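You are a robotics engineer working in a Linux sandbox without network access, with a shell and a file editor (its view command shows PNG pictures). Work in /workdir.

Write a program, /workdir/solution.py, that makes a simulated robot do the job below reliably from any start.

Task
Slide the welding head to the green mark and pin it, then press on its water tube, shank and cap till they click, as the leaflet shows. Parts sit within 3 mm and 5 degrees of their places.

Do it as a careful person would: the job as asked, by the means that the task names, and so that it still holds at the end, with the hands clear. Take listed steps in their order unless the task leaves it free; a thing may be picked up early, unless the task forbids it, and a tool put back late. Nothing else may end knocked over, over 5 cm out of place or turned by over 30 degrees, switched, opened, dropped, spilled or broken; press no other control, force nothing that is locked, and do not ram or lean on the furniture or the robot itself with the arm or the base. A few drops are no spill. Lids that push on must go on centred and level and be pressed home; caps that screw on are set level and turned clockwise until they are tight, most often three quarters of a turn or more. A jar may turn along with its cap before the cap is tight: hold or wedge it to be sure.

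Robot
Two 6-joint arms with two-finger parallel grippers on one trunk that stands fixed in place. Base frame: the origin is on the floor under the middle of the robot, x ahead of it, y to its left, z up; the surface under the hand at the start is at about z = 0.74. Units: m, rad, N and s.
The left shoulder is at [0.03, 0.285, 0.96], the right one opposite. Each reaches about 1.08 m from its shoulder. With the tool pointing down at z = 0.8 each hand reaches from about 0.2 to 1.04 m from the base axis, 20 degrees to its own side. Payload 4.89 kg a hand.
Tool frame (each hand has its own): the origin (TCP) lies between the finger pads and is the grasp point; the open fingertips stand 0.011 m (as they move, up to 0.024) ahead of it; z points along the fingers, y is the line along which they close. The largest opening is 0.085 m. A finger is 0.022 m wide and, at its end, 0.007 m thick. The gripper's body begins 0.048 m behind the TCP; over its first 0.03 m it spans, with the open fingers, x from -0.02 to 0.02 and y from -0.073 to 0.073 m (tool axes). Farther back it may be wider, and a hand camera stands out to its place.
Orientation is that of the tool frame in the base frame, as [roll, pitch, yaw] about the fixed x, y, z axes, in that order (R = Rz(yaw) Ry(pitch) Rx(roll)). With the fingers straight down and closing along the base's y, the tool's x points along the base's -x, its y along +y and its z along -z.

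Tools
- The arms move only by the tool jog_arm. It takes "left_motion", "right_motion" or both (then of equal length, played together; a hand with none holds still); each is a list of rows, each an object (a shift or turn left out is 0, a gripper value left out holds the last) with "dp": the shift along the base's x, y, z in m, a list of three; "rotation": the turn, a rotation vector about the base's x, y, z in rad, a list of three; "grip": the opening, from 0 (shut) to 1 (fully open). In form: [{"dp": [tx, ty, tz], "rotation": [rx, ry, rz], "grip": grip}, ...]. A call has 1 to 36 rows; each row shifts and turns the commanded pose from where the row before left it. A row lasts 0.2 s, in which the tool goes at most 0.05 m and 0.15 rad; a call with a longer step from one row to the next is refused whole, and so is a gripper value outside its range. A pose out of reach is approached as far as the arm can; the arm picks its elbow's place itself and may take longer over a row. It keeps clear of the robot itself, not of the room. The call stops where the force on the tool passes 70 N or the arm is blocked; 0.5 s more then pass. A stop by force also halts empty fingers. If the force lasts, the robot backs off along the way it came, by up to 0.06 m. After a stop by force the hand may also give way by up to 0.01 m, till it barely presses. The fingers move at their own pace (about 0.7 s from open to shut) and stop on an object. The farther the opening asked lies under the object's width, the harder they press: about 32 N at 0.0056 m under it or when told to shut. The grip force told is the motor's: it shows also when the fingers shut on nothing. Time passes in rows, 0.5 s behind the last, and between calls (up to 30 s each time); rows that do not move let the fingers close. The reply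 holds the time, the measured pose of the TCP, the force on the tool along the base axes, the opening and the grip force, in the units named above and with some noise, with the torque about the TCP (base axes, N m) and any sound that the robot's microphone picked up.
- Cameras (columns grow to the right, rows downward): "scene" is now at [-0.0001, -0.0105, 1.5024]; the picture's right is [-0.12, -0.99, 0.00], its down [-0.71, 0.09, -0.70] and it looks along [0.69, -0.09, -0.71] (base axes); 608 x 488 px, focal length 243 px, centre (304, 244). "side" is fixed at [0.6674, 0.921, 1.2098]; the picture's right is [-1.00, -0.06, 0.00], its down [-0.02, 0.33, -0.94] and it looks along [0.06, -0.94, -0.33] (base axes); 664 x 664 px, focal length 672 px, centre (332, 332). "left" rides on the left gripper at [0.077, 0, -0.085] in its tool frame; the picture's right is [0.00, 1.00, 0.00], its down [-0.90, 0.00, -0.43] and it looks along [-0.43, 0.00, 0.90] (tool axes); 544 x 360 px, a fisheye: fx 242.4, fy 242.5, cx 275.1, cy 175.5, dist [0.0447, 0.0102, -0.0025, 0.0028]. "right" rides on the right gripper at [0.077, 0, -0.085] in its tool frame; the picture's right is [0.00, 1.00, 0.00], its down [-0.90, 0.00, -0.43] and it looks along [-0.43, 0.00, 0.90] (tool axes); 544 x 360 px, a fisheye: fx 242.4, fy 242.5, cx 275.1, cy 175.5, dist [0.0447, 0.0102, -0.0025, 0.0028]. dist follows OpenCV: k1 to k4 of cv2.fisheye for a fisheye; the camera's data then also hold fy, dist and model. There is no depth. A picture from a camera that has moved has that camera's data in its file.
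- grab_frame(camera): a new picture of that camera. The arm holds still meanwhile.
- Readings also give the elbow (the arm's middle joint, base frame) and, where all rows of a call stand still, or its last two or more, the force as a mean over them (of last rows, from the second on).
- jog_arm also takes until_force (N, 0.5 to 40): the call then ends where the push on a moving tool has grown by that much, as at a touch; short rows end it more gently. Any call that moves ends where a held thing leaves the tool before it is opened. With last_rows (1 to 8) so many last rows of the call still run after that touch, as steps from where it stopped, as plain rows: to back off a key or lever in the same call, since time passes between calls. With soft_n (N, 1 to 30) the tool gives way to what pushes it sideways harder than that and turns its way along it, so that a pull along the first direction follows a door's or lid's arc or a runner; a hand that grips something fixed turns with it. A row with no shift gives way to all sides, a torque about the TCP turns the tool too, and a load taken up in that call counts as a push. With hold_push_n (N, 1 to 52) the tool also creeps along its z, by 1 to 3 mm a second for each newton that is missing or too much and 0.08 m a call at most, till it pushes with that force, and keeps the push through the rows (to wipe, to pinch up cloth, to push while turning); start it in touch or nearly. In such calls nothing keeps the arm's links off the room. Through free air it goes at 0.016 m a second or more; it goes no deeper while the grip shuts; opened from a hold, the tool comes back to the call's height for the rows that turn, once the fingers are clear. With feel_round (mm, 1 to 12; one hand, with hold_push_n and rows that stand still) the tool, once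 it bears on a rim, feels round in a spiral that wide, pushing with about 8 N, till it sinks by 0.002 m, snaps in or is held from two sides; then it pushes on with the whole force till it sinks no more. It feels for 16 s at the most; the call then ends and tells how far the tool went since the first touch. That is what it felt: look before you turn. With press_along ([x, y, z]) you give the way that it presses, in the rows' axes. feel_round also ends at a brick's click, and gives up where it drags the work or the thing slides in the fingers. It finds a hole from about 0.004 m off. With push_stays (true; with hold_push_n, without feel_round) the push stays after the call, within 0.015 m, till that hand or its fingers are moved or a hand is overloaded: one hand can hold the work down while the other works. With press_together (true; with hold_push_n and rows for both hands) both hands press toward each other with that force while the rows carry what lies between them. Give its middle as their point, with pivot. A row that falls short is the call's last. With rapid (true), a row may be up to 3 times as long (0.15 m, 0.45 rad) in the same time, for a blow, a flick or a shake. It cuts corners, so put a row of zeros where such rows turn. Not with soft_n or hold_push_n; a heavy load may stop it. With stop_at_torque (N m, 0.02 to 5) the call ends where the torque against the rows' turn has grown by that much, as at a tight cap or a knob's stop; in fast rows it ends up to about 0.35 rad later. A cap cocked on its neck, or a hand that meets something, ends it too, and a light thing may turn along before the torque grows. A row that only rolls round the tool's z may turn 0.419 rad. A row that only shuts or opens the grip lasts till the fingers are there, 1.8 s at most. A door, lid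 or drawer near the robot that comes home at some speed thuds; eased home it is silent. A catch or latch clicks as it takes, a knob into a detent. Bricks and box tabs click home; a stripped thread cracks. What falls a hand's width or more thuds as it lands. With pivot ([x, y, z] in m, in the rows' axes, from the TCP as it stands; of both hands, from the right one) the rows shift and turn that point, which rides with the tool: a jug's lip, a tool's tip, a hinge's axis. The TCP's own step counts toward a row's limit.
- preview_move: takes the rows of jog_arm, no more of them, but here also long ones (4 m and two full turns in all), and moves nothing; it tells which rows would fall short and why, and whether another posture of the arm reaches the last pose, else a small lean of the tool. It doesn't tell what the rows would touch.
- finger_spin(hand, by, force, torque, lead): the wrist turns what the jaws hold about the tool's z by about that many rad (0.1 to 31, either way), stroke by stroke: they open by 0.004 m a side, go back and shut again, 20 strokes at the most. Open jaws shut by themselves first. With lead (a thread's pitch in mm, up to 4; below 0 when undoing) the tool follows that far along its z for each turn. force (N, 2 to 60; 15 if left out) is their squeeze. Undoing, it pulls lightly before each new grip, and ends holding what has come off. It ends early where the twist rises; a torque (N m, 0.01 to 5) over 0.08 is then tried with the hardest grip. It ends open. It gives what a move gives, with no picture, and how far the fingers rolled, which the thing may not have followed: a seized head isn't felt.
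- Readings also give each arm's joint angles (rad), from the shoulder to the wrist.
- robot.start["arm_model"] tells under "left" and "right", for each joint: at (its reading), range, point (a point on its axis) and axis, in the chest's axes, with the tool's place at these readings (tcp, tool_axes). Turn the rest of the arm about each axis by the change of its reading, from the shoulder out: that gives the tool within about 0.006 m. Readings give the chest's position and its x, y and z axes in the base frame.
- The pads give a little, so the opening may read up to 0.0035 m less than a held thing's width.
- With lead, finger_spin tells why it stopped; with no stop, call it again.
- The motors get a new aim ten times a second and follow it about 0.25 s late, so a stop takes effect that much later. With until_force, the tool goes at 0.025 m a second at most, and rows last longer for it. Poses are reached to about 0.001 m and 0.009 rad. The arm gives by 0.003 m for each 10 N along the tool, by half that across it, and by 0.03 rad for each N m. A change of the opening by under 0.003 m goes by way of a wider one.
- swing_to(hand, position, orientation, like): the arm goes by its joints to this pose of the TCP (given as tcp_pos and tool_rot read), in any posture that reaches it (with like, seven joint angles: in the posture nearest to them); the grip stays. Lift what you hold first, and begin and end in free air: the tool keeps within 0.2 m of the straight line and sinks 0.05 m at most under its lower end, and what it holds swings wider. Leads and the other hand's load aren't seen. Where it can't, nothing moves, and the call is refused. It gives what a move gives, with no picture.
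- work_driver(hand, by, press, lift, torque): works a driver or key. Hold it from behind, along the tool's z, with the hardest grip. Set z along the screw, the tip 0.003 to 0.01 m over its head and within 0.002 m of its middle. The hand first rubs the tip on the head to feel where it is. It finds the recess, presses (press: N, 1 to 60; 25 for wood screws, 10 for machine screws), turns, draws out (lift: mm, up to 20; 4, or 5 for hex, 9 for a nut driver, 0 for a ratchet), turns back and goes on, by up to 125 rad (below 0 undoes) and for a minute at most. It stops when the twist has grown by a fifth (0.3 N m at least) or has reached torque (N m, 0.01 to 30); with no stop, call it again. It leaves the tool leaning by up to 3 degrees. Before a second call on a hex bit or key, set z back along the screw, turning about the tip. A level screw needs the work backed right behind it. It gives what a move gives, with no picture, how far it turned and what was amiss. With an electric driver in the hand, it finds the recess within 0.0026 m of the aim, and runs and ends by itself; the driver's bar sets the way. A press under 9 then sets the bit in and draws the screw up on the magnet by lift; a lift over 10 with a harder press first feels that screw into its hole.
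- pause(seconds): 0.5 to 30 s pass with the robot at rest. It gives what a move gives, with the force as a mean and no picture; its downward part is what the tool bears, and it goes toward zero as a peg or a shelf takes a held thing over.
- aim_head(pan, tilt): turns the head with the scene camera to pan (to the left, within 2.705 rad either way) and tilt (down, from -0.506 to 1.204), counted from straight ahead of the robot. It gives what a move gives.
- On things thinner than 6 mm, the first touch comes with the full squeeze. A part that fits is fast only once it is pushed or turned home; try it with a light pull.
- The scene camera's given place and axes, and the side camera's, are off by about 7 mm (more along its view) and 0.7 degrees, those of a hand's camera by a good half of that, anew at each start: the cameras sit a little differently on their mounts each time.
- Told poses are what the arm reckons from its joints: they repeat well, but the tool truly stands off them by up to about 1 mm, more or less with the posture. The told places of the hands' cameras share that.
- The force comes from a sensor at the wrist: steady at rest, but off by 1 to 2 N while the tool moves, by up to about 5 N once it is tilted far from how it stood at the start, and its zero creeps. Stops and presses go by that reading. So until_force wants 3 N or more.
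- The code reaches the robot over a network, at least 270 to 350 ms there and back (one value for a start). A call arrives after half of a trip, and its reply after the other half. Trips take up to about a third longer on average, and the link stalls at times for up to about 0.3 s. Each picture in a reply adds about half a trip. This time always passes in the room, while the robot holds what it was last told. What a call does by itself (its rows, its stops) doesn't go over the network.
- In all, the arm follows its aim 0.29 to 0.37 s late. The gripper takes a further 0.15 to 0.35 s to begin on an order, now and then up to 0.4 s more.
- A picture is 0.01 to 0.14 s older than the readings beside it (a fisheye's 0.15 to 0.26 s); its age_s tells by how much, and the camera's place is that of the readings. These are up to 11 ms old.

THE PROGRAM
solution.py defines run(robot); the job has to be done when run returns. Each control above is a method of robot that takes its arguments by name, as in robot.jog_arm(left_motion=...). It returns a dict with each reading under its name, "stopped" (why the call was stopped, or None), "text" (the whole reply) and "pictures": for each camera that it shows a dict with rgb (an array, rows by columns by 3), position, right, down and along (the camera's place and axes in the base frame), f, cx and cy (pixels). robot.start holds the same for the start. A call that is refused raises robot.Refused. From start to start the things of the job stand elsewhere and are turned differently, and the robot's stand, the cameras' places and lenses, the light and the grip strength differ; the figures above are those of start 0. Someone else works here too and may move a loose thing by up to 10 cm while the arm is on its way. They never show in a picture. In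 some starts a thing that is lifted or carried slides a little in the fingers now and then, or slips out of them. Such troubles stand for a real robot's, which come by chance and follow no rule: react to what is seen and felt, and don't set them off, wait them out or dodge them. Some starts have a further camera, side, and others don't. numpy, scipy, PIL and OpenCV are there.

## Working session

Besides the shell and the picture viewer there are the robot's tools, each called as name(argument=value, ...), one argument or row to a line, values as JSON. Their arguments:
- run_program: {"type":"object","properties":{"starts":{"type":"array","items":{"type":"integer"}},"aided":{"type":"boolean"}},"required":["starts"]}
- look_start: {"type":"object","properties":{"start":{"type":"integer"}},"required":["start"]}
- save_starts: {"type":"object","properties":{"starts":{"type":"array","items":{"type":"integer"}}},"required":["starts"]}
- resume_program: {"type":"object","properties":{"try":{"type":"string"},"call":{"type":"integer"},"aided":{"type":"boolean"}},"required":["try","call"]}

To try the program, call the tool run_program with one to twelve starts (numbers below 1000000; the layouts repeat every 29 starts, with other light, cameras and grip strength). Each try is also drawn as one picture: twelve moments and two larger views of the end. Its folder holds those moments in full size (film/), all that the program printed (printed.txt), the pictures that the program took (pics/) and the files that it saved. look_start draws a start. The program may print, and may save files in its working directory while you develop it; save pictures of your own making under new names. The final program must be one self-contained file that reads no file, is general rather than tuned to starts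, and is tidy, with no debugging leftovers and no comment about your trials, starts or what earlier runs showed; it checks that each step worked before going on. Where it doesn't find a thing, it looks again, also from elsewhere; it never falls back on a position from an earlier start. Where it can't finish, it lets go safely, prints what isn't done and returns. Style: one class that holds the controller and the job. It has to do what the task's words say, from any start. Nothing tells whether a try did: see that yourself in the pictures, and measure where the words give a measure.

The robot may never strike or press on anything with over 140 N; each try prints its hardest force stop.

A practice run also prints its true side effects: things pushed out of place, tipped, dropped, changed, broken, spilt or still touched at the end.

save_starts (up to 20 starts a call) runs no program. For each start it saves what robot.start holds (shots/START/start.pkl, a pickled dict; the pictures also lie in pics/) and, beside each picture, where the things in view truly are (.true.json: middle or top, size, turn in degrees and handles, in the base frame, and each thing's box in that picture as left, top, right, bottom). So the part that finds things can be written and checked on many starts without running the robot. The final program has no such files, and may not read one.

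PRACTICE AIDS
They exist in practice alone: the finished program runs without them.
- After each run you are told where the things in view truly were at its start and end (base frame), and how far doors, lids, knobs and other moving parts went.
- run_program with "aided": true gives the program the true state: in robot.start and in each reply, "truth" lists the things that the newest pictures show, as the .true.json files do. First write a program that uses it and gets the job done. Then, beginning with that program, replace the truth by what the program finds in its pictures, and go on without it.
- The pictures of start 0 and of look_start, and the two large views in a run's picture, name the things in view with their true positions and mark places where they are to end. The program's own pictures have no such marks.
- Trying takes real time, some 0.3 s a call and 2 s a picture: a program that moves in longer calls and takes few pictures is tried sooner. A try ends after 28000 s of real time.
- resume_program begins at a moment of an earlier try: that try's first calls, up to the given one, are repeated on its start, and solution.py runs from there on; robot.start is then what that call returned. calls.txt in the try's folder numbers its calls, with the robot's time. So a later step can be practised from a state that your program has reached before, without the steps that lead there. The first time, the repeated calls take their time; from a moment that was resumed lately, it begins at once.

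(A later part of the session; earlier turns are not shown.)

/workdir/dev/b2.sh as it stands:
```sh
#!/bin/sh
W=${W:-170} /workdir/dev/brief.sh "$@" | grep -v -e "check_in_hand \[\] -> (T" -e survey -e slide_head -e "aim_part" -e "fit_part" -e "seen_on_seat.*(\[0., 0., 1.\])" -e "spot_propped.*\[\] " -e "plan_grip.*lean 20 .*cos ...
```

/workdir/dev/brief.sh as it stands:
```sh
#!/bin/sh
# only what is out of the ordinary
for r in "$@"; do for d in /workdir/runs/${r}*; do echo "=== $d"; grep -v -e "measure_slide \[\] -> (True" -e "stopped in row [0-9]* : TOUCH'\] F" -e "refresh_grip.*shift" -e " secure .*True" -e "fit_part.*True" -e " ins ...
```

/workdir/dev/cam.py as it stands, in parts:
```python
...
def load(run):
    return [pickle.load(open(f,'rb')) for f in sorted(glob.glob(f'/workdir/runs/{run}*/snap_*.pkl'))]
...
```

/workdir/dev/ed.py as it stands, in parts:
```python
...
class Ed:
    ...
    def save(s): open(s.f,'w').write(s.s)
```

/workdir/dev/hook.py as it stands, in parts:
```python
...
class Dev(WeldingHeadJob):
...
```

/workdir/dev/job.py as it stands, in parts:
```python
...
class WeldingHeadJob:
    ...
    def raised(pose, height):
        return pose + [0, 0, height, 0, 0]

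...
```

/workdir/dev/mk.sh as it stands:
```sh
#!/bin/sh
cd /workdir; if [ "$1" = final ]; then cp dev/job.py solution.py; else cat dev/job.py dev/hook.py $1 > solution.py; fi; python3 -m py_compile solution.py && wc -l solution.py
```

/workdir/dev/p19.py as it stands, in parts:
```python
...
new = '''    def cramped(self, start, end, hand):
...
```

```bash
cd /workdir; ls runs/046_start135 | head; ls runs/046_start135/pics | wc -l; cat runs/046_start135/printed.txt; cut -c1-220 runs/046_start135/calls.txt | sed -n 85,260p
```

```text
calls.txt
film
film.png
pics
printed.txt
solution.py
378
Stopped: the shank was not found. Not done: shank, cap.
85 194.8 s jog_arm
86 196.9 s jog_arm
87 201.9 s jog_arm
88 202.2 s grab_frame
89 205.0 s jog_arm
90 206.1 s jog_arm
91 207.2 s jog_arm
92 208.4 s jog_arm
93 209.6 s jog_arm
94 210.7 s jog_arm
95 212.8 s jog_arm
96 215.8 s jog_arm
97 218.8 s jog_arm
98 220.5 s jog_arm
99 222.6 s jog_arm
100 224.5 s jog_arm
101 226.5 s jog_arm
102 228.2 s jog_arm
103 230.5 s jog_arm
104 230.8 s grab_frame
105 232.1 s jog_arm
106 235.0 s jog_arm
107 235.4 s grab_frame
108 238.5 s jog_arm
109 238.8 s grab_frame
110 244.1 s jog_arm
111 244.4 s grab_frame
112 248.5 s jog_arm
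113 248.8 s grab_frame
114 250.9 s jog_arm
115 252.5 s jog_arm
116 254.6 s jog_arm
117 257.8 s jog_arm
118 258.1 s grab_frame
119 260.9 s jog_arm
120 263.2 s jog_arm
121 264.3 s jog_arm
122 265.5 s jog_arm
123 266.6 s jog_arm
124 267.7 s jog_arm
125 268.8 s jog_arm
126 271.8 s jog_arm
127 274.2 s jog_arm
128 276.0 s jog_arm
129 278.1 s jog_arm
130 279.6 s jog_arm
131 281.5 s jog_arm
132 283.2 s jog_arm
133 286.0 s jog_arm
134 286.3 s grab_frame
135 289.4 s jog_arm
136 289.7 s grab_frame
137 292.9 s jog_arm
138 293.2 s grab_frame
139 296.8 s jog_arm
140 297.1 s grab_frame
141 301.5 s jog_arm
142 301.8 s grab_frame
143 303.8 s jog_arm
144 305.3 s jog_arm
145 307.5 s jog_arm
146 311.8 s jog_arm
147 314.0 s jog_arm
148 314.3 s grab_frame
149 317.4 s jog_arm
150 317.7 s grab_frame
151 319.9 s jog_arm
152 322.0 s jog_arm
153 322.3 s grab_frame
154 325.7 s jog_arm
155 326.0 s grab_frame
156 332.4 s jog_arm
157 332.7 s grab_frame
158 337.8 s jog_arm
159 340.9 s jog_arm
160 341.2 s grab_frame
161 345.2 s jog_arm
162 345.5 s grab_frame
163 348.7 s jog_arm
164 349.0 s grab_frame
165 351.1 s jog_arm
166 353.4 s jog_arm
167 353.7 s grab_frame
168 357.1 s jog_arm
169 357.4 s grab_frame
170 362.7 s jog_arm
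171 363.0 s grab_frame
172 366.4 s jog_arm
173 369.8 s jog_arm
174 370.2 s grab_frame
175 371.5 s jog_arm
176 371.9 s grab_frame
177 380.2 s jog_arm
178 388.3 s jog_arm
179 396.5 s jog_arm
180 397.6 s jog_arm
181 399.3 s jog_arm
182 401.1 s jog_arm
183 402.3 s jog_arm
184 405.0 s jog_arm
185 405.3 s grab_frame
186 408.5 s jog_arm
187 408.8 s grab_frame
188 410.9 s jog_arm
189 413.4 s jog_arm
190 413.7 s grab_frame
191 417.1 s jog_arm
192 417.4 s grab_frame
193 422.8 s jog_arm
194 423.0 s grab_frame
195 426.4 s jog_arm
196 429.9 s jog_arm
197 432.7 s jog_arm
198 433.0 s grab_frame
199 436.2 s jog_arm
200 436.5 s grab_frame
201 438.7 s jog_arm
202 441.0 s jog_arm
203 441.3 s grab_frame
204 444.9 s jog_arm
205 445.2 s grab_frame
206 450.5 s jog_arm
207 450.8 s grab_frame
208 454.3 s jog_arm
209 457.5 s jog_arm
210 457.8 s grab_frame
211 459.1 s jog_arm
212 459.4 s grab_frame
213 467.7 s jog_arm
214 475.9 s jog_arm
215 484.0 s jog_arm
216 485.4 s jog_arm
217 487.1 s jog_arm
218 488.8 s jog_arm
219 489.9 s jog_arm
220 492.7 s jog_arm
221 493.0 s grab_frame
222 496.1 s jog_arm
223 496.4 s grab_frame
224 498.5 s jog_arm
225 500.8 s jog_arm
226 501.2 s grab_frame
227 504.5 s jog_arm
228 504.8 s grab_frame
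229 510.1 s jog_arm
230 510.4 s grab_frame
231 513.9 s jog_arm
232 517.6 s jog_arm
233 517.9 s grab_frame
234 523.7 s jog_arm
235 524.0 s grab_frame
236 526.0 s jog_arm
237 527.7 s jog_arm
238 529.8 s jog_arm
239 532.0 s jog_arm
240 533.2 s jog_arm
241 535.9 s jog_arm
242 536.3 s grab_frame
243 539.4 s jog_arm
244 539.7 s grab_frame
245 541.9 s jog_arm
246 544.6 s jog_arm
247 544.9 s grab_frame
248 546.2 s jog_arm
249 549.5 s jog_arm
250 549.8 s grab_frame
251 555.1 s jog_arm
252 555.4 s grab_frame
253 560.7 s jog_arm
254 561.0 s grab_frame
255 564.1 s jog_arm
256 564.4 s grab_frame
257 566.5 s jog_arm
258 568.8 s jog_arm
259 569.1 s grab_frame
260 572.4 s jog_arm
```

View /workdir/runs/046_start135/film.png

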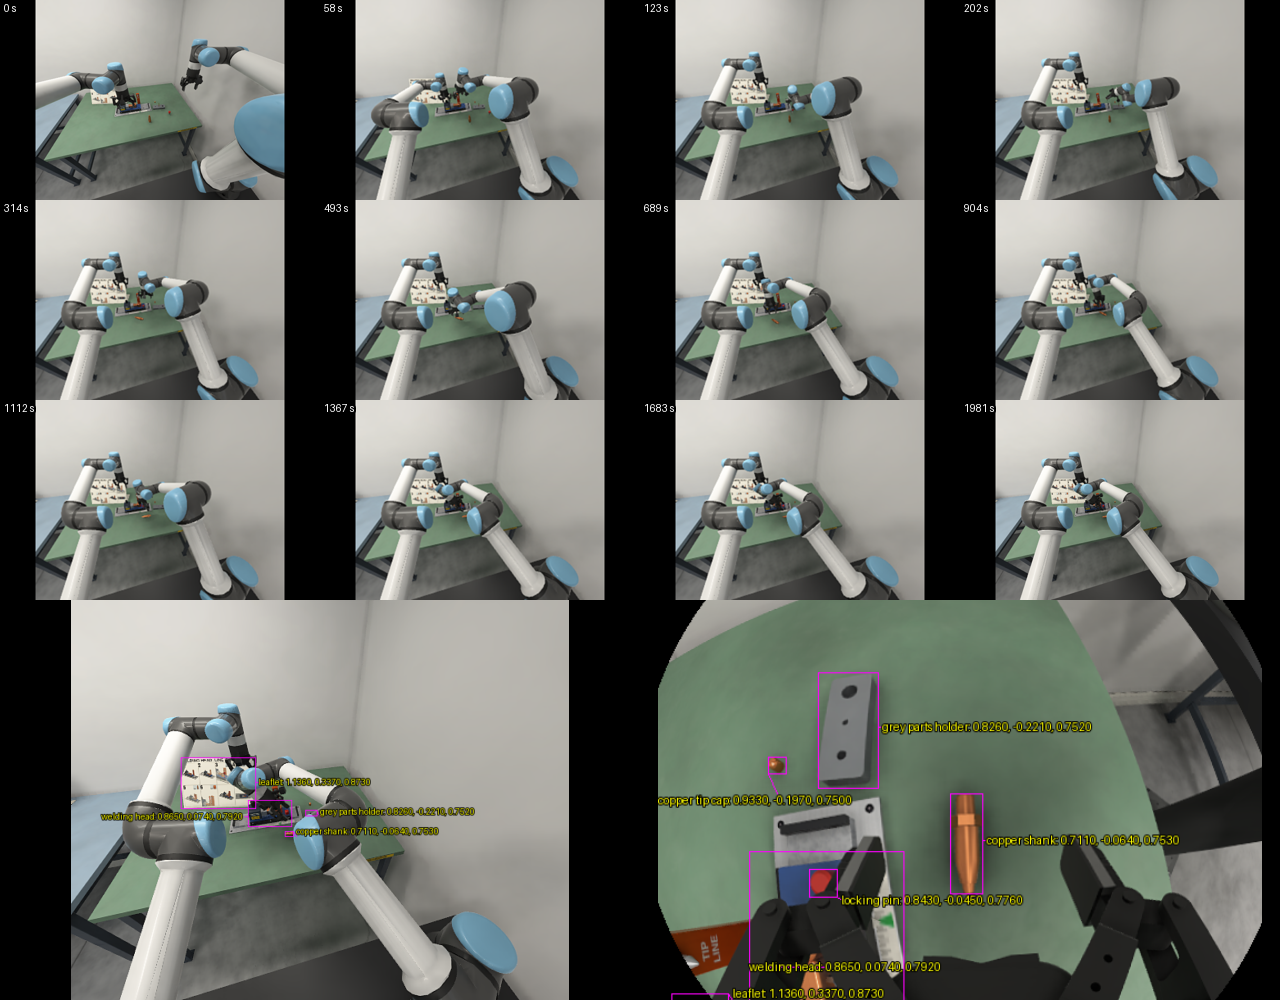

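```bash
cd /workdir; cut -c1-220 runs/046_start135/calls.txt | sed -n 1,50p; cat > dev/x_tell.py <<'EOF'


def run(robot):
    s = robot.start
    for k, v in s.items():
        if k not in ('pictures', 'truth', 'arm_model'): print(k, v)
    j = WeldingHeadJob.__new__(WeldingHeadJob); j.robot = robot; j.state = s
    pose = j.pose('left')
    height = max(pose[2], 1.1)
    rows = j.rows('left', [j.raised(pose, height - pose[2]), np.array([0.42, 0.5, height, 0, 0])], 0.045)
    print(robot.preview_move(left_motion=rows)['text'])
    print(robot.jog_arm(left_motion=rows)['text'])
EOF
dev/mk.sh dev/x_tell.py; python3 - <<'EOF'
from PIL import Image
import glob
fs = sorted(glob.glob('/workdir/runs/046_start135/film/*'))
print(fs)
ims = [Image.open(f) for f in fs[1:5]]
w, h = ims[0].size
m = Image.new('RGB', (2*w, 2*h))
for i, im in enumerate(ims): m.paste(im, (i%2*w, i//2*h))
m.save('/workdir/v/f135.png')
EOF
```

```text
1 3.5 s jog_arm
2 8.6 s jog_arm
3 8.8 s grab_frame
4 12.9 s jog_arm
5 13.2 s grab_frame
6 17.7 s jog_arm
7 18.0 s grab_frame
8 21.4 s jog_arm
9 21.7 s grab_frame
10 23.9 s jog_arm
11 26.8 s jog_arm
12 27.1 s grab_frame
13 29.6 s jog_arm
14 29.9 s grab_frame
15 39.3 s jog_arm
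16 39.7 s grab_frame
17 44.8 s jog_arm
18 47.5 s jog_arm
19 49.2 s jog_arm
20 52.8 s jog_arm
21 53.0 s grab_frame
22 54.4 s jog_arm
23 54.7 s grab_frame
24 56.0 s jog_arm
25 56.3 s grab_frame
26 58.0 s jog_arm
27 60.0 s jog_arm
28 60.4 s grab_frame
29 61.9 s jog_arm
30 65.7 s jog_arm
31 66.0 s grab_frame
32 69.1 s jog_arm
33 69.4 s grab_frame
34 74.9 s jog_arm
35 75.2 s grab_frame
36 79.6 s jog_arm
37 79.8 s grab_frame
38 82.0 s jog_arm
39 84.1 s jog_arm
40 86.2 s jog_arm
41 90.0 s jog_arm
42 92.9 s jog_arm
43 93.3 s grab_frame
44 96.4 s jog_arm
45 96.7 s grab_frame
46 99.1 s jog_arm
47 101.4 s jog_arm
48 101.8 s grab_frame
49 105.1 s jog_arm
50 105.4 s grab_frame
1972 solution.py
['/workdir/runs/046_start135/film/00_0s.png', '/workdir/runs/046_start135/film/01_58s.png', '/workdir/runs/046_start135/film/02_123s.png', '/workdir/runs/046_start135/film/03_202s.png', '/workdir/runs/046_start135/film/04_314s.png', '/workdir/runs/046_start135/film/05_493s.png', '/workdir/runs/046_start135/film/06_689s.png', '/workdir/runs/046_start135/film/07_904s.png', '/workdir/runs/046_start135/film/08_1112s.png', '/workdir/runs/046_start135/film/09_1367s.png', '/workdir/runs/046_start135/film/10_1683s.png', '/workdir/runs/046_start135/film/11_1981s.png']
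```

View /workdir/v/f135.png

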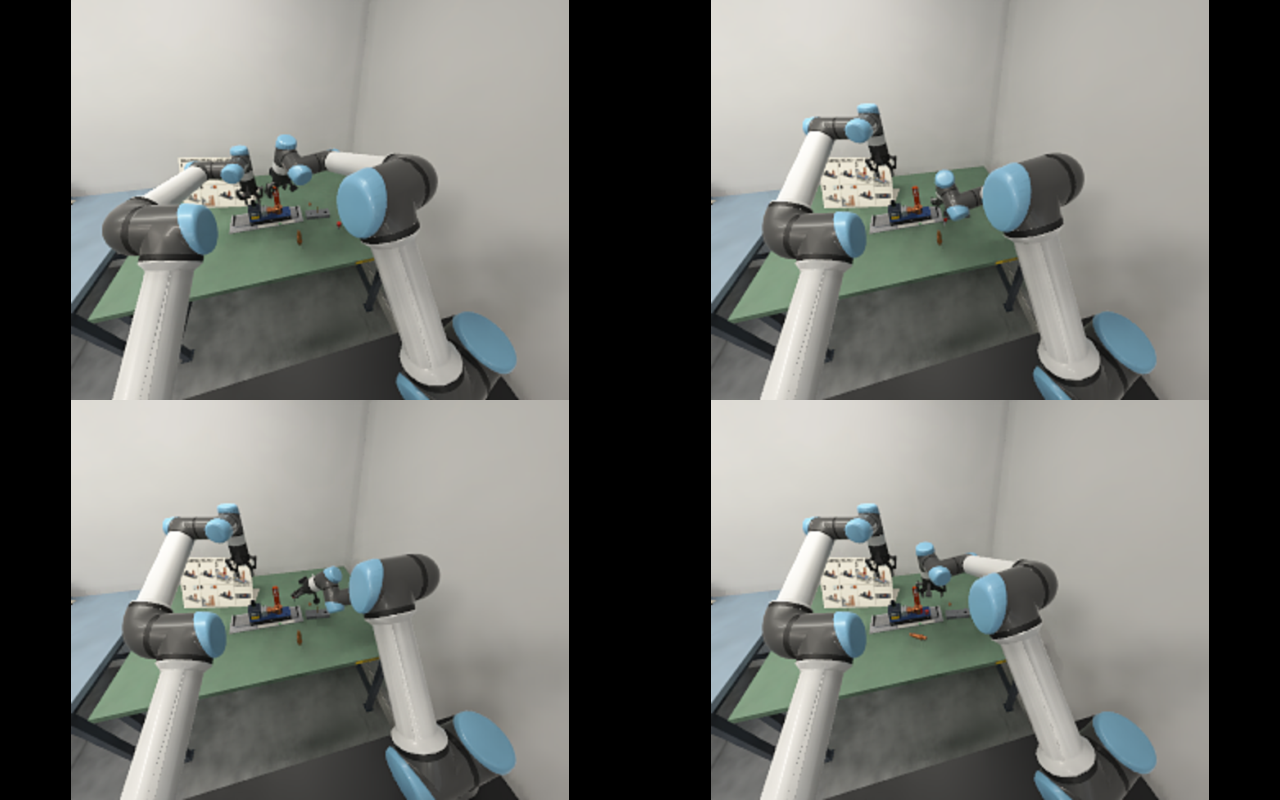

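resume_program(
  try="runs/046_start135",
  call=28,
  aided=true,
)

```text
start 135: the program ran to its end; ended at 62 s after 2 calls; force stops 0; side effects: none; picture: runs/047_start135/film.png
truly, at the start (base frame, m): locking pin middle [0.692, -0.306, 0.765], turned -36.0 degrees; brass water tube middle [0.825, -0.221, 0.78], turned -96.0 degrees; copper shank middle [0.642, -0.083, 0.788], turned -23.0 degrees; copper tip cap middle [0.933, -0.197, 0.75], turned 95.0 degrees; welding head middle [0.865, 0.124, 0.792], slid to 0.0 (shut 0.0, open 0.05)
truly, at the end (base frame, m): locking pin middle [0.692, -0.306, 0.765], turned -36.0 degrees; brass water tube middle [0.825, -0.221, 0.78], turned -96.0 degrees; copper shank middle [0.642, -0.083, 0.788], turned -23.0 degrees; copper tip cap middle [0.933, -0.197, 0.75], turned 95.0 degrees; welding head middle [0.865, 0.073, 0.792], slid to 0.051 (shut 0.0, open 0.05); grey parts holder middle [0.825, -0.221, 0.752], turned -96.0 degrees; leaflet middle [1.136, 0.337, 0.873], turned -101.0 degrees
truly, parts that move: welding head slides from 0 (shut) to 50 (open) mm: 0 at the start, -0.7 to 51 on the way, 51 at the end
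stopped None
text taken
time 60.4
left_tcp_pos [0.8641, 0.1233, 1.0236]
left_tool_rot [-3.136, -0.002, -3.14]
left_force [-0.7, -0.6, 0.2]
left_torque [0.07, -0.1, -0.02]
left_grip_width 0.0508
left_finger_force 0.0
left_joint angles [0.195, 1.03, 0.0, 0.318, 1.347, 1.566, 0.195]
left_elbow [0.4158, 0.3418, 1.1789]
right_tcp_pos [0.7795, -0.0126, 0.9802]
right_tool_rot [-3.142, 0.347, -2.447]
right_force [0.0, -0.6, 0.3]
right_torque [0.08, 0.01, 0.04]
right_grip_width 0.0853
right_finger_force 0.0
right_joint angles [0.314, 0.672, 0.0, 1.201, 2.197, 1.443, -0.36]
right_elbow [0.3102, -0.3308, 1.292]
chest position [-0.0002, -0.0, 0.9601]
chest axes [[1.0, 0.0, 0.0], [0.0, 1.0, 0.0], [0.0, 0.0, 1.0]]
head pan, tilt [-0.244, 0.665]
taken 
left hand would fall short: row 2, 3 (row 2: joint 3 at its end (1 is at the shoulder); short by 0.028 m and 0.0 rad; another posture of the arm reaches the last pose)
time: 62.2
left_tcp_pos: [0.8635, 0.1234, 1.0524]
left_tool_rot: [3.14, 0.003, -3.14]
left_force: [-0.3, -0.6, -0.1]
left_torque: [0.1, -0.03, -0.01]
left_grip_width: 0.0508
left_finger_force: 0.0
left_joint angles: [0.197, 1.14, 0.0, 0.023, 1.164, 1.574, 0.199]
left_elbow: [0.4369, 0.3371, 1.1381]
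left hand out of reach, approached as far as the arm can: row 2 (row 2: joint 3 at its end (1 is at the shoulder); short by 0.028 m and 0.0 rad)
right_tcp_pos: [0.7794, -0.0124, 0.9802]
right_tool_rot: [-3.142, 0.347, -2.447]
right_force: [0.3, -0.3, 0.1]
right_torque: [0.03, 0.06, 0.03]
right_grip_width: 0.0853
right_finger_force: 0.1
right_joint angles: [0.316, 0.672, 0.0, 1.201, 2.197, 1.443, -0.36]
right_elbow: [0.3102, -0.3308, 1.292]
left joints allow a turn about the tool's z of: [3.142, -2.793]
chest position: [-0.0002, -0.0, 0.9601]
chest axes: [[1.0, 0.0, 0.0], [0.0, 1.0, -0.0001], [0.0, 0.0001, 1.0]]
head pan, tilt: [-0.244, 0.665]
```

```bash
cd /workdir; dev/mk.sh final; python3 - <<'EOF'
import glob, pickle, sys, re, numpy as np
sys.path.insert(0, '/workdir')
bad = 0; n = 0
for d in sorted(glob.glob('runs/0[234]*')):
    s = sorted(glob.glob(d + '/snap_*'))
    if len(s) < 20: continue
    try: r = pickle.load(open(s[-1], 'rb'))['r']
    except Exception as e: print(d, e); continue
    n += 1
    p = np.array(r['left_tcp_pos'])
    if np.linalg.norm(p[:2] - [0.42, 0.5]) > 0.01: print(d, p); bad += 1
print(n, bad)
EOF
ls runs/046_start135/pics | head -130 | tr '\n' ' '
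```

```text
1857 solution.py
runs/024_start19 [0.8636 0.1239 1.0528]
runs/026_start25 [0.8638 0.1734 1.0884]
runs/026_start27 [0.862  0.1743 1.0892]
runs/034_start106 [0.8644 0.1237 1.0528]
runs/035_start112 [0.8624 0.1755 1.0898]
runs/035_start114 [0.8618 0.1729 1.0902]
runs/042_start77 [0.8631 0.1244 1.0551]
85 7
000_left.json 000_left.png 000_right.json 000_right.png 000_scene.json 000_scene.png 000_side.json 000_side.png 004_right.json 004_right.png 006_right.json 006_right.png 009_right.json 009_right.png 011_right.json 011_right.png 015_right.json 015_right.png 018_right.json 018_right.png 021_right.json 021_right.png 028_right.json 028_right.png 030_right.json 030_right.png 032_right.json 032_right.png 036_right.json 036_right.png 040_right.json 040_right.png 042_right.json 042_right.png 045_right.json 045_right.png 047_right.json 047_right.png 055_right.json 055_right.png 058_right.json 058_right.png 061_right.json 061_right.png 064_right.json 064_right.png 067_right.json 067_right.png 070_right.json 070_right.png 072_right.json 072_right.png 087_right.json 087_right.png 090_right.json 090_right.png 093_right.json 093_right.png 097_right.json 097_right.png 099_right.json 099_right.png 103_right.json 103_right.png 105_right.json 105_right.png 112_right.json 112_right.png 130_right.json 130_right.png 133_right.json 133_right.png 136_right.json 136_right.png 138_right.json 138_right.png 140_right.json 140_right.png 146_right.json 146_right.png 164_right.json 164_right.png 166_right.json 166_right.png 168_right.json 168_right.png 171_right.json 171_right.png 173_right.json 173_right.png 180_right.json 180_right.png 182_right.json 182_right.png 185_right.json 185_right.png 187_right.json 187_right.png 190_right.json 190_right.png 193_right.json 193_right.png 195_right.json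 195_right.png 197_right.json 197_right.png 201_right.json 201_right.png 203_right.json 203_right.png 205_right.json 205_right.png 209_right.json 209_right.png 211_right.json 211_right.png 221_right.json 221_right.png 223_right.json 223_right.png 226_right.json 226_right.png 228_right.json 228_right.png 231_right.json 231_right.png 235_right.json 235_right.png 237_right.json 237_right.png 
```

```bash
cd /workdir; python3 - <<'EOF'
from PIL import Image, ImageDraw
ns = [138,140,146,164,166,168,171,173,180,182,185,187,190,193,201,211]
ims = [Image.open(f'/workdir/runs/046_start135/pics/{n:03d}_right.png').convert('RGB').resize((408,270)) for n in ns]
m = Image.new('RGB', (4*408, 4*270))
for i, im in enumerate(ims):
    ImageDraw.Draw(im).text((5,5), str(ns[i]), fill=(255,255,0)); m.paste(im, (i%4*408, i//4*270))
m.save('/workdir/v/p135.png')
EOF
```

```text
(no output)
```

View /workdir/v/p135.png

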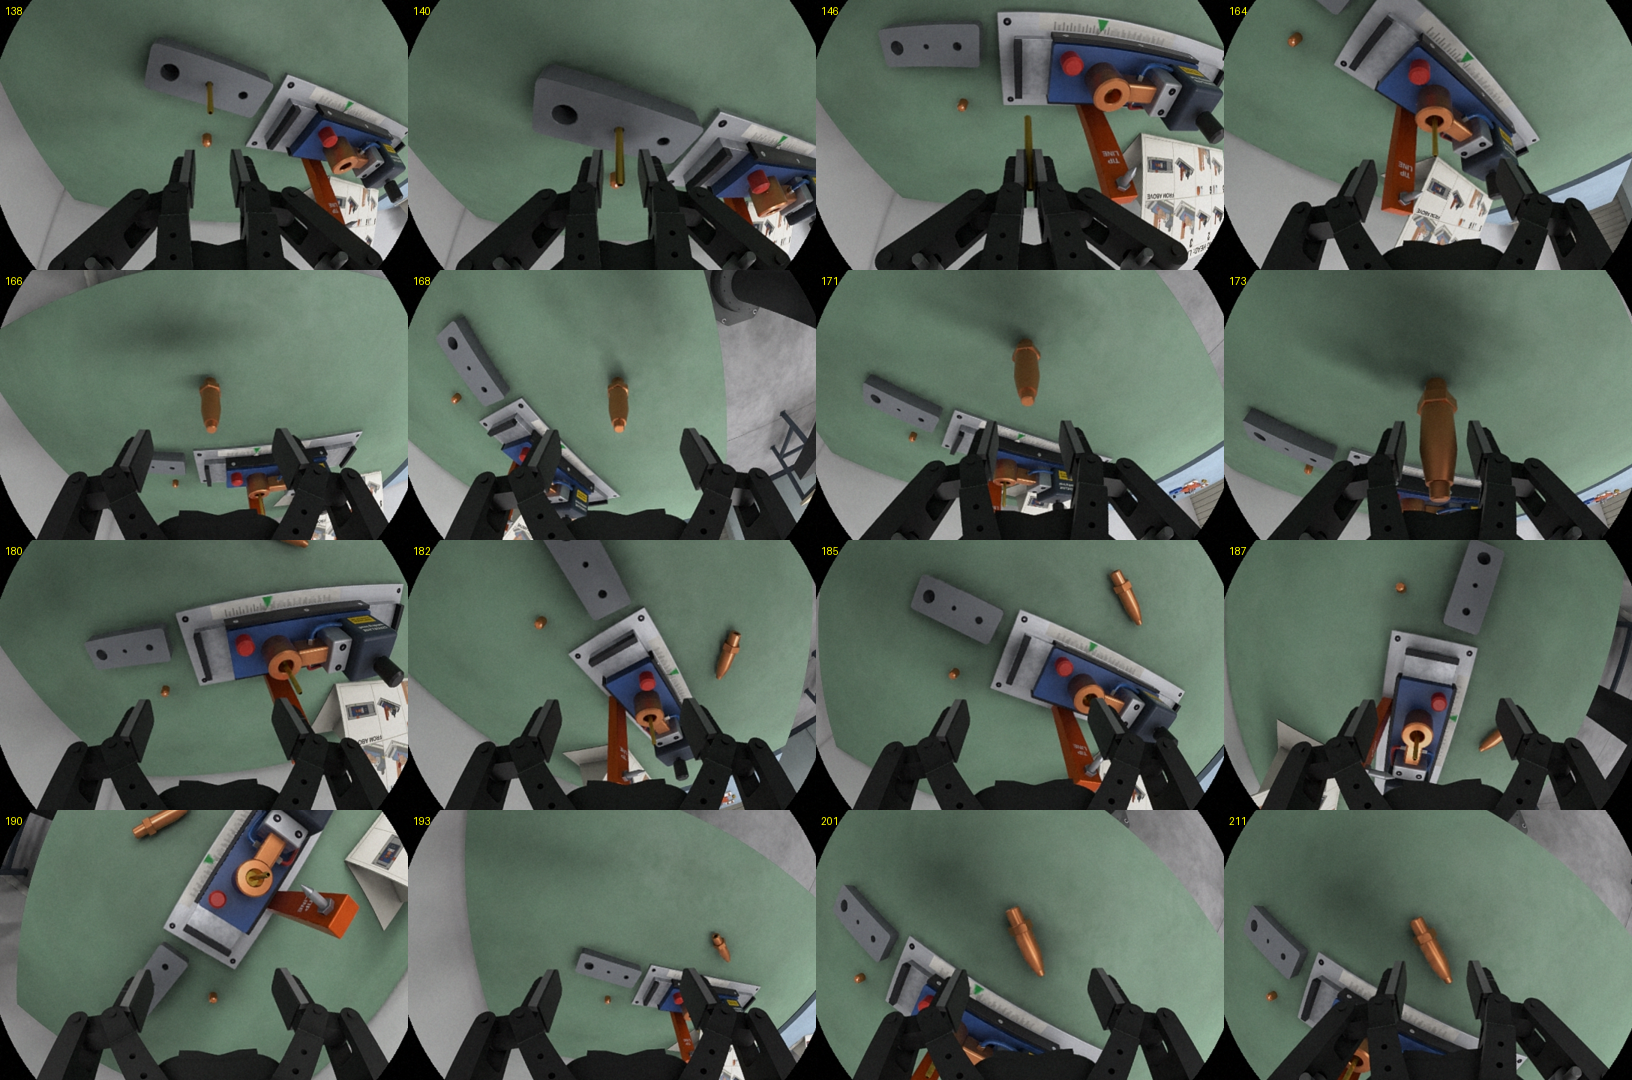

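```bash
cd /workdir; cat > dev/x_lim.py <<'EOF'


_fit = Dev.fit_part
def _limited(self, name):
    if self.state['time'] > 640: raise RuntimeError('enough')
    return _fit(self, name)
Dev.fit_part = _limited
EOF
dev/mk.sh dev/x_lim.py
```

```text
1967 solution.py
```

run_program(
  starts=[135],
  aided=true,
)

```text
start 135: the program ran to its end; ended at 553 s after 274 calls; force stops 0; side effects: none; picture: runs/048_start135/film.png
truly, at the start (base frame, m): locking pin middle [0.692, -0.306, 0.765], turned -36.0 degrees; brass water tube middle [0.825, -0.221, 0.78], turned -96.0 degrees; copper shank middle [0.642, -0.083, 0.788], turned -23.0 degrees; copper tip cap middle [0.933, -0.197, 0.75], turned 95.0 degrees; welding head middle [0.865, 0.124, 0.792], slid to 0.0 (shut 0.0, open 0.05)
truly, at the end (base frame, m): locking pin middle [0.843, -0.045, 0.776], turned -11.0 degrees; brass water tube middle [0.865, 0.0, 0.834], turned -109.0 degrees; copper shank middle [0.865, 0.0, 0.85], turned -149.0 degrees; copper tip cap middle [0.865, 0.0, 0.899], turned 98.0 degrees; welding head middle [0.865, 0.075, 0.792], slid to 0.0495 (shut 0.0, open 0.05); leaflet middle [1.136, 0.337, 0.873], turned -101.0 degrees
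truly, parts that move: welding head slides from 0 (shut) to 50 (open) mm: 0 at the start, -1.4 to 50.2 on the way, 49.5 at the end
Done: the head is pinned at the mark, and tube, shank and cap have clicked home.
```

```bash
cd /workdir; W=200 dev/b2.sh 048_start135 | head -60; python3 - <<'EOF'
from PIL import Image, ImageDraw
import glob
fs = sorted(glob.glob('/workdir/runs/046_start135/pics/*_right.png'))
fs = [f for f in fs if int(f.split('/')[-1].split('_')[0]) >= 201][:25]
m = Image.new('RGB', (5*326, 5*216))
for i, f in enumerate(fs):
    im = Image.open(f).convert('RGB').resize((326,216))
    ImageDraw.Draw(im).text((5,5), f.split('/')[-1][:4], fill=(255,255,0)); m.paste(im, (i%5*326, i//5*216))
m.save('/workdir/v/p135b.png')
EOF
```

```text
=== /workdir/runs/048_start135
 61.3 c27 . {} ['left hand out of reach, approached as far as the arm can: row 2 (row 2: joint 3 at its end (1 is at the shoulder)'] F [-0.4, -1.4, 0.6] w 0.0853 
 108.6 c50 push_home [] -> (True, 'foot-seat [0.3 0.3 2.8]') #15
 149.2 c71 feel_to [] -> CRAMPED True [0.8631 0.0006 0.9037 0.0004 0.3556] #21
 164.5 c80 push_home [] -> (True, 'foot-seat [-0.3 -0.5 -0.1]') #21
 198.9 c97 . {} ['heard: thud', 'the held thing left the tool'] F [-1.3, 0.3, 2.0] w 0.0 foot-seat [-78. -89.7 89. ]
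 198.9 c97 travel [] -> FAILED [ 0.8631 -0.0944 0.9498 0.0004 0.3458] at [ 0.7847 -0.0894 0.9528 0.1824 0.351 ] #26
 235.4 c115 . {} ['right hand out of reach, approached as far as the arm can: row 7 (row 7: the arm would meet the other arm'] F [0.7, -1.0, -0.9] w 0.0853 
 235.4 c115 travel [] -> FAILED [ 0.6805 0.0299 0.8735 0.6276 -0.4363] at [ 0.675 0.0222 0.8732 0.7138 -0.349 ] #33
 236.6 c116 . {} ['right hand out of reach, approached as far as the arm can: row 1 (row 1: the arm would meet the other arm'] F [0.8, -1.0, -0.8] w 0.0853 
 237.8 c117 . {} ['right hand out of reach, approached as far as the arm can: row 1 (row 1: the arm would meet the other arm'] F [0.4, -0.8, -0.4] w 0.0853 
 237.8 c117 travel [] -> FAILED [ 0.6804 0.0298 0.8935 0.6276 -0.4363] at [ 0.6751 0.022 0.8732 0.715 -0.349 ] #33
 238.9 c118 . {} ['right hand out of reach, approached as far as the arm can: row 1 (row 1: the arm would meet the other arm'] F [0.6, -0.6, -0.5] w 0.0853 
 238.9 c118 travel [] -> FAILED [ 0.6843 0.0227 0.8735 0.3658 -0.4363] at [ 0.6751 0.022 0.8733 0.7154 -0.349 ] #33
 240.0 c119 . {} ['right hand out of reach, approached as far as the arm can: row 1 (row 1: the arm would meet the other arm'] F [0.1, -0.6, -0.7] w 0.0853 
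 250.6 c125 plan_grip ['shank'] -> fit head 90 lean -43 h 38 open 44 w 24 cost 0.5 #36
 257.6 c127 . {} ['right hand out of reach, approached as far as the arm can: row 11 (row 11: the arm would meet the other arm'] F [0.7, -1.1, -0.6] w 0.0454 
 257.6 c127 travel [] -> FAILED [ 0.6546 0.0269 0.8823 1.574 -0.7424] at [ 0.654 0.0195 0.8824 0.4281 -0.464 ] #36
 257.6 c127 pick ['shank'] -> (False, 0.0454, 0.1, None) #36
 268.5 c133 . {} ['right hand out of reach, approached as far as the arm can: row 7 (row 7: the arm would meet the other arm'] F [0.8, -0.4, 0.2] w 0.0853 
 268.5 c133 travel [] -> FAILED [ 0.6801 0.0301 0.8739 0.6281 -0.4363] at [ 0.6744 0.0223 0.8742 0.7101 -0.347 ] #38
 269.7 c134 . {} ['right hand out of reach, approached as far as the arm can: row 1 (row 1: the arm would meet the other arm'] F [0.9, -0.8, 0.3] w 0.0853 
 270.9 c135 . {} ['right hand out of reach, approached as far as the arm can: row 1 (row 1: the arm would meet the other arm'] F [0.8, -1.1, 0.7] w 0.0853 
 270.9 c135 travel [] -> FAILED [ 0.68 0.03 0.8939 0.6281 -0.4363] at [ 0.6745 0.0221 0.8761 0.7101 -0.347 ] #38
 272.0 c136 . {} ['right hand out of reach, approached as far as the arm can: row 1 (row 1: the arm would meet the other arm'] F [0.7, -0.9, 0.7] w 0.0853 
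 272.0 c136 travel [] -> FAILED [ 0.6839 0.0229 0.8739 0.3663 -0.4363] at [ 0.6745 0.0221 0.8761 0.7101 -0.347 ] #38
 282.4 c142 plan_grip ['shank'] -> fit head 90 lean -42 h 54 open 44 w 24 cost 1.3 #41
 289.3 c144 . {} ['right hand out of reach, approached as far as the arm can: row 10 (row 10: the arm would meet the other arm'] F [-0.2, -0.8, -0.5] w 0.0454 
 289.3 c144 travel [] -> FAILED [ 0.6544 0.0421 0.8823 1.5768 -0.737 ] at [ 0.6546 0.0273 0.8819 0.3633 -0.445 ] #41
 289.3 c144 pick ['shank'] -> (False, 0.0454, 0.1, None) #41
 300.4 c150 . {} ['right hand out of reach, approached as far as the arm can: row 7 (row 7: the arm would meet the other arm'] F [0.3, -0.3, 0.0] w 0.0853 
 300.4 c150 travel [] -> FAILED [ 0.6801 0.0301 0.8737 0.6281 -0.4363] at [ 0.6749 0.0217 0.8737 0.7171 -0.347 ] #43
 301.7 c151 . {} ['right hand out of reach, approached as far as the arm can: row 1 (row 1: the arm would meet the other arm'] F [0.7, 0.0, -0.1] w 0.0853 
 302.8 c152 . {} ['right hand out of reach, approached as far as the arm can: row 1 (row 1: the arm would meet the other arm'] F [0.1, -0.6, -0.1] w 0.0853 
 302.8 c152 travel [] -> FAILED [ 0.6801 0.0299 0.8937 0.6281 -0.4363] at [ 0.6746 0.0216 0.876 0.7171 -0.346 ] #43
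 304.0 c153 . {} ['right hand out of reach, approached as far as the arm can: row 1 (row 1: the arm would meet the other arm'] F [0.0, -0.5, -0.1] w 0.0853 
 304.0 c153 travel [] -> FAILED [ 0.684 0.0229 0.8737 0.3663 -0.4363] at [ 0.6746 0.0216 0.876 0.7171 -0.346 ] #43
 314.6 c159 plan_grip ['shank'] -> fit head 90 lean -22 h 38 open 44 w 24 cost 1.5 #46
 340.8 c169 measure_slide [] -> (False, [5], ([0.8656, 0.0002, 0.7393, 0.0004]), (0.0005)) #49
 346.4 c171 feel_to [] -> CRAMPED True [0.8448 0.001 0.9405 0.0004 1.2571] #49
 368.2 c182 push_home [] -> (True, 'foot-seat [ 0.6 -0.3 0.3]') #49
 397.0 c193 press_top ['shank'] -> 4.5297276767386485e-05 #50
 411.2 c199 . {} ['heard: pop'] F [0.2, -0.6, -3.2] w 0.0238 foot-seat [ 0.4 0.3 18.2]
 416.2 c200 feel_to [] -> CRAMPED True [ 0.863 -0.0007 0.9799 0.4821 0.349 ] #50
 424.4 c204 feel_to [] -> CRAMPED True [0.8621 0.0009 0.9504 0.0005 0.3425] #51
 451.3 c224 reseat_tube [] -> True #51
 464.7 c228 push_home [] -> (True, 'foot-seat [ 0.2 -0.4 -0.5]') #51
 491.3 c241 TRUTH moved copper tip cap [0.933, -0.197, 0.75] -> [0.946, -0.246, 0.75] 0 110.0
 491.3 c242 follow_part ['cap'] -> LOST #56
 494.6 c243 pick ['cap'] -> (False, 0.036, 0.0, None) #56
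 538.3 c267 push_home [] -> (True, 'foot-seat [ 0.4 -0.5 0.5]') #61
```

View /workdir/v/p135b.png

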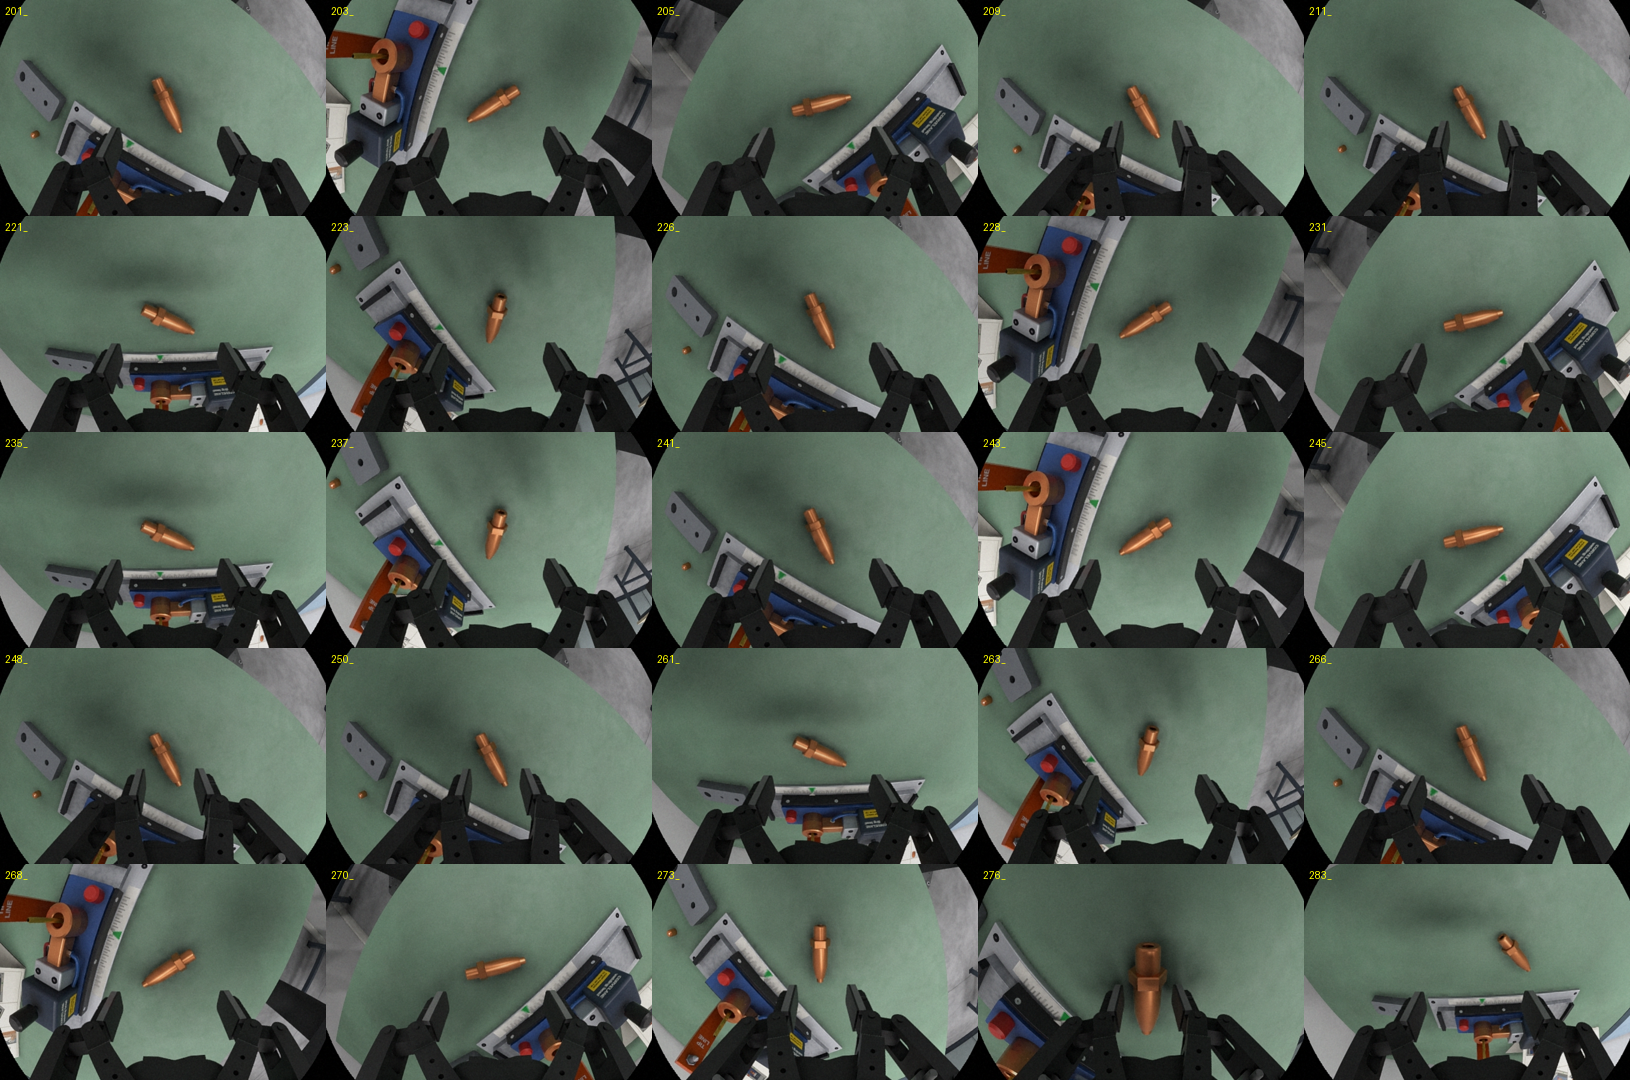

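```bash
cd /workdir; grep -h "out of reach" runs/0[234]*/log.txt | sed 's/.*\[.\(\(left\|right\) hand\) out of reach[^(]*(row [0-9]*: /\1: /; s/. F \[.*//' | cut -c1-70 | sort | uniq -c | sort -rn | head; for d in runs/0[234]*; do n=$(grep -c "right hand out of reach" $d/log.txt 2>/dev/null); [ "${n:-0}" -gt 0 ] && echo $d $n; done; grep -n -E "c1(7[0-9]|8[0-9]|9[0-9]) " runs/048_start135/log.txt | cut -c1-230
```

```text
     16 right hand: the arm would meet the other arm'
      8 left hand: joint 3 at its end (1 is at the shoulder)'
      7 right hand: joint 3 at its end (1 is at the shoulder)'
runs/024_start18 7
runs/042_start77 1
runs/048_start135 15
88: 346.4 c171     feel_to [] -> CRAMPED True [0.8448 0.001  0.9405 0.0004 1.2571] (pic 49, cpu 0.0)
89: 346.4 c171   aim_part [] -> (True, 'foot-seat [ 0.5 -0.5 85.9]', array([ 0., 72.])) (pic 49, cpu 0.4)
90: 358.7 c177    . {'until_force': 4} ['heard: pop', 'stopped in row 29 : TOUCH'] F [-2.2, -0.1, -3.0] w 0.0238 foot-seat [-0.8  0.1 17.5]
91: 360.3 c178    . {'until_force': 4} ['stopped in row 4 : TOUCH'] F [-2.6, 0.3, -2.8] w 0.0238 foot-seat [-0.7 -0.4 14.3]
92: 361.7 c179    . {'until_force': 4} ['stopped in row 3 : TOUCH'] F [-2.7, 0.4, -3.2] w 0.0238 foot-seat [-0.7 -0.2 13.7]
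93: 364.4 c180    . {'hold_push_n': 8, 'feel_round': 4} ['the right tool went since the first touch: [0.0001, -0.0005, -0.001]', 'heard: snap', 'stopped in row 5 : it sank and bears again, or is held from two sides'] F [-2.4, -0.6
94: 366.1 c181    . {'until_force': 4} ['stopped in row 4 : TOUCH'] F [-1.8, -0.6, 0.2] w 0.0238 foot-seat [ 0.2 -0.4  0.3]
95: 368.2 c182    . {'hold_push_n': 12} [] F [-2.2, -0.4, 8.4] w 0.0238 foot-seat [ 0.6 -0.3  0.3]
96: 368.2 c182   push_home [] -> (True, 'foot-seat [ 0.6 -0.3  0.3]') (pic 49, cpu 0.0)
97: 377.8 c187   seen_on_seat ['shank'] -> (array([0.8656, 0.0006, 0.8023]), array([0., 0., 1.])) (pic 50, cpu 0.1)
98: 390.3 c190     . {'until_force': 4} ['stopped in row 33 : TOUCH'] F [-0.2, -0.6, 1.6] w 0.0 
99: 392.1 c191     . {'until_force': 4} ['stopped in row 5 : TOUCH'] F [0.1, -0.7, 1.2] w 0.0 
100: 394.6 c192    . {'hold_push_n': 16} [] F [-1.5, -1.4, 15.8] w 0.0 
101: 397.0 c193   press_top ['shank'] -> 4.5297276767386485e-05 (pic 50, cpu 0.0)
102: 397.0 c193  fit_part ['shank'] -> no (pic 50, cpu 4.1)
103: 397.0 c193   plan_grip ['shank'] -> fit head 28 lean 20 h 38 open 44 w 24 cost 0.0 (pic 50, cpu 0.0)
104: 409.1 c198    . {'hold_push_n': 12} [] F [-6.4, -1.6, 11.7] w 0.0238 foot-seat [ 0.   0.3 -0. ]
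105: 411.2 c199    . {} ['heard: pop'] F [0.2, -0.6, -3.2] w 0.0238 foot-seat [ 0.4  0.3 18.2]
106: 411.2 c199   pick ['shank'] -> (True, 0.0238, 32.8, array([18.1986, -0.    , 59.89  ])) (pic 50, cpu 0.0)
```

```bash
cd /workdir; python3 - <<'EOF'
import glob, pickle, numpy as np
P = []
for f in sorted(glob.glob('shots/*/start.pkl')):
    s = pickle.load(open(f, 'rb')); P.append(s['left_tcp_pos'] + s['right_tcp_pos'] + s['left_tool_rot'])
P = np.array(P); print(len(P)); print(P.min(0)); print(P.max(0))
EOF
grep -n "out of reach" runs/024_start18/log.txt | cut -c1-200 | head -3; grep -n -A2 "right hand out of reach" runs/042_start77/log.txt | cut -c1-220; grep -n "self.jog(\|self.move(" dev/job.py
```

```text
29
[ 4.6900e-01  5.4300e-02  1.0721e+00  4.5720e-01 -4.9400e-01  1.0593e+00
 -3.1420e+00 -2.0000e-03 -3.1420e+00]
[ 0.5943  0.1899  1.1551  0.686  -0.2519  1.1589  3.142   0.005   3.142 ]
75: 354.2 c161     . {} ['right hand out of reach, approached as far as the arm can: row 7 (row 7: joint 3 at its end (1 is at the shoulder)'] F [0.1, 0.8, 0.1] w 0.0452 
81: 366.5 c167     . {} ['right hand out of reach, approached as far as the arm can: row 7 (row 7: joint 3 at its end (1 is at the shoulder)'] F [-0.5, 0.4, 0.7] w 0.0452 
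87: 379.1 c173     . {} ['right hand out of reach, approached as far as the arm can: row 9 (row 9: joint 3 at its end (1 is at the shoulder)'] F [-0.5, 0.4, 0.0] w 0.0452 
105: 510.5 c230      . {} ['right hand out of reach, approached as far as the arm can: row 11 (row 11: the arm would meet the other arm'] F [-2.4, -2.8, -0.9] w 0.0852 
106- 515.1 c233   seen_on_seat ['cap'] -> None (pic 62, cpu 0.3)
107- 515.1 c233  fit_part ['cap'] -> no (pic 62, cpu 2.2)
178:        self.jog(hand, [{"grip": float(np.clip(opening / self.FULL_OPENING, 0, 1))}])
206:            stopped = self.jog(hand, rows[first:first + 36], **options)
402:            self.move(legs[0], step=speed)
406:        if self.move(*legs, end, step=speed, opening=opening) or not (end is goal or self.feel_to(goal, 0.005, 8)):
1194:        self.move(self.raised(pose, height - pose[2]), np.array([0.42, 0.5, height, 0, 0]), hand="left", step=0.045)
1223:            self.move(self.raised(knob, 0.12), self.raised(knob, 0.035), hand="left", opening=0.05)
1224:            if not self.move(knob, hand="left", step=0.004, until_force=8):
1229:                    self.move(start + np.r_[way * self.turn(self.slide[3])[:, 1], 0, 0], hand="left", step=0.004,
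1235:            self.move(self.raised(self.pose("left"), 0.14), hand="left")
1452:                self.move(start, start + shift, step=0.002, until_force=10)
1454:        self.move(self.over(self.pose()), step=0.015)
1480:            self.move(grip.pose, step=0.001, until_force=5)
1490:                self.move(self.raised(self.pose(), 0.025), step=0.006)
1493:        self.move(above, step=0.015)
1510:            if not self.move(goal, step=step, until_force=force):
1520:        self.move(self.raised(self.pose(), 0.03), step=0.008)
1521:        self.move(self.within_reach(self.raised(self.pose(), 0.05)), step=0.02)
1618:            self.move(self.raised(self.pose(), rise), step=0.006)
1621:            if self.jog("right", [{"dp": shift.tolist()}], until_force=5):
1630:            stopped = self.jog("right", [{"dp": [0, 0, (goal - before) / count]}] * count, until_force=4)
1636:        self.jog("right", [{}] * rows, hold_push_n=force, press_along=[0, 0, -1], **options)
1665:            self.jog("right", rows, until_force=6)
1713:            self.move(self.raised(self.pose(), 0.05), step=0.01)
1776:            self.move(self.raised(self.pose(), clear), step=0.005)
```

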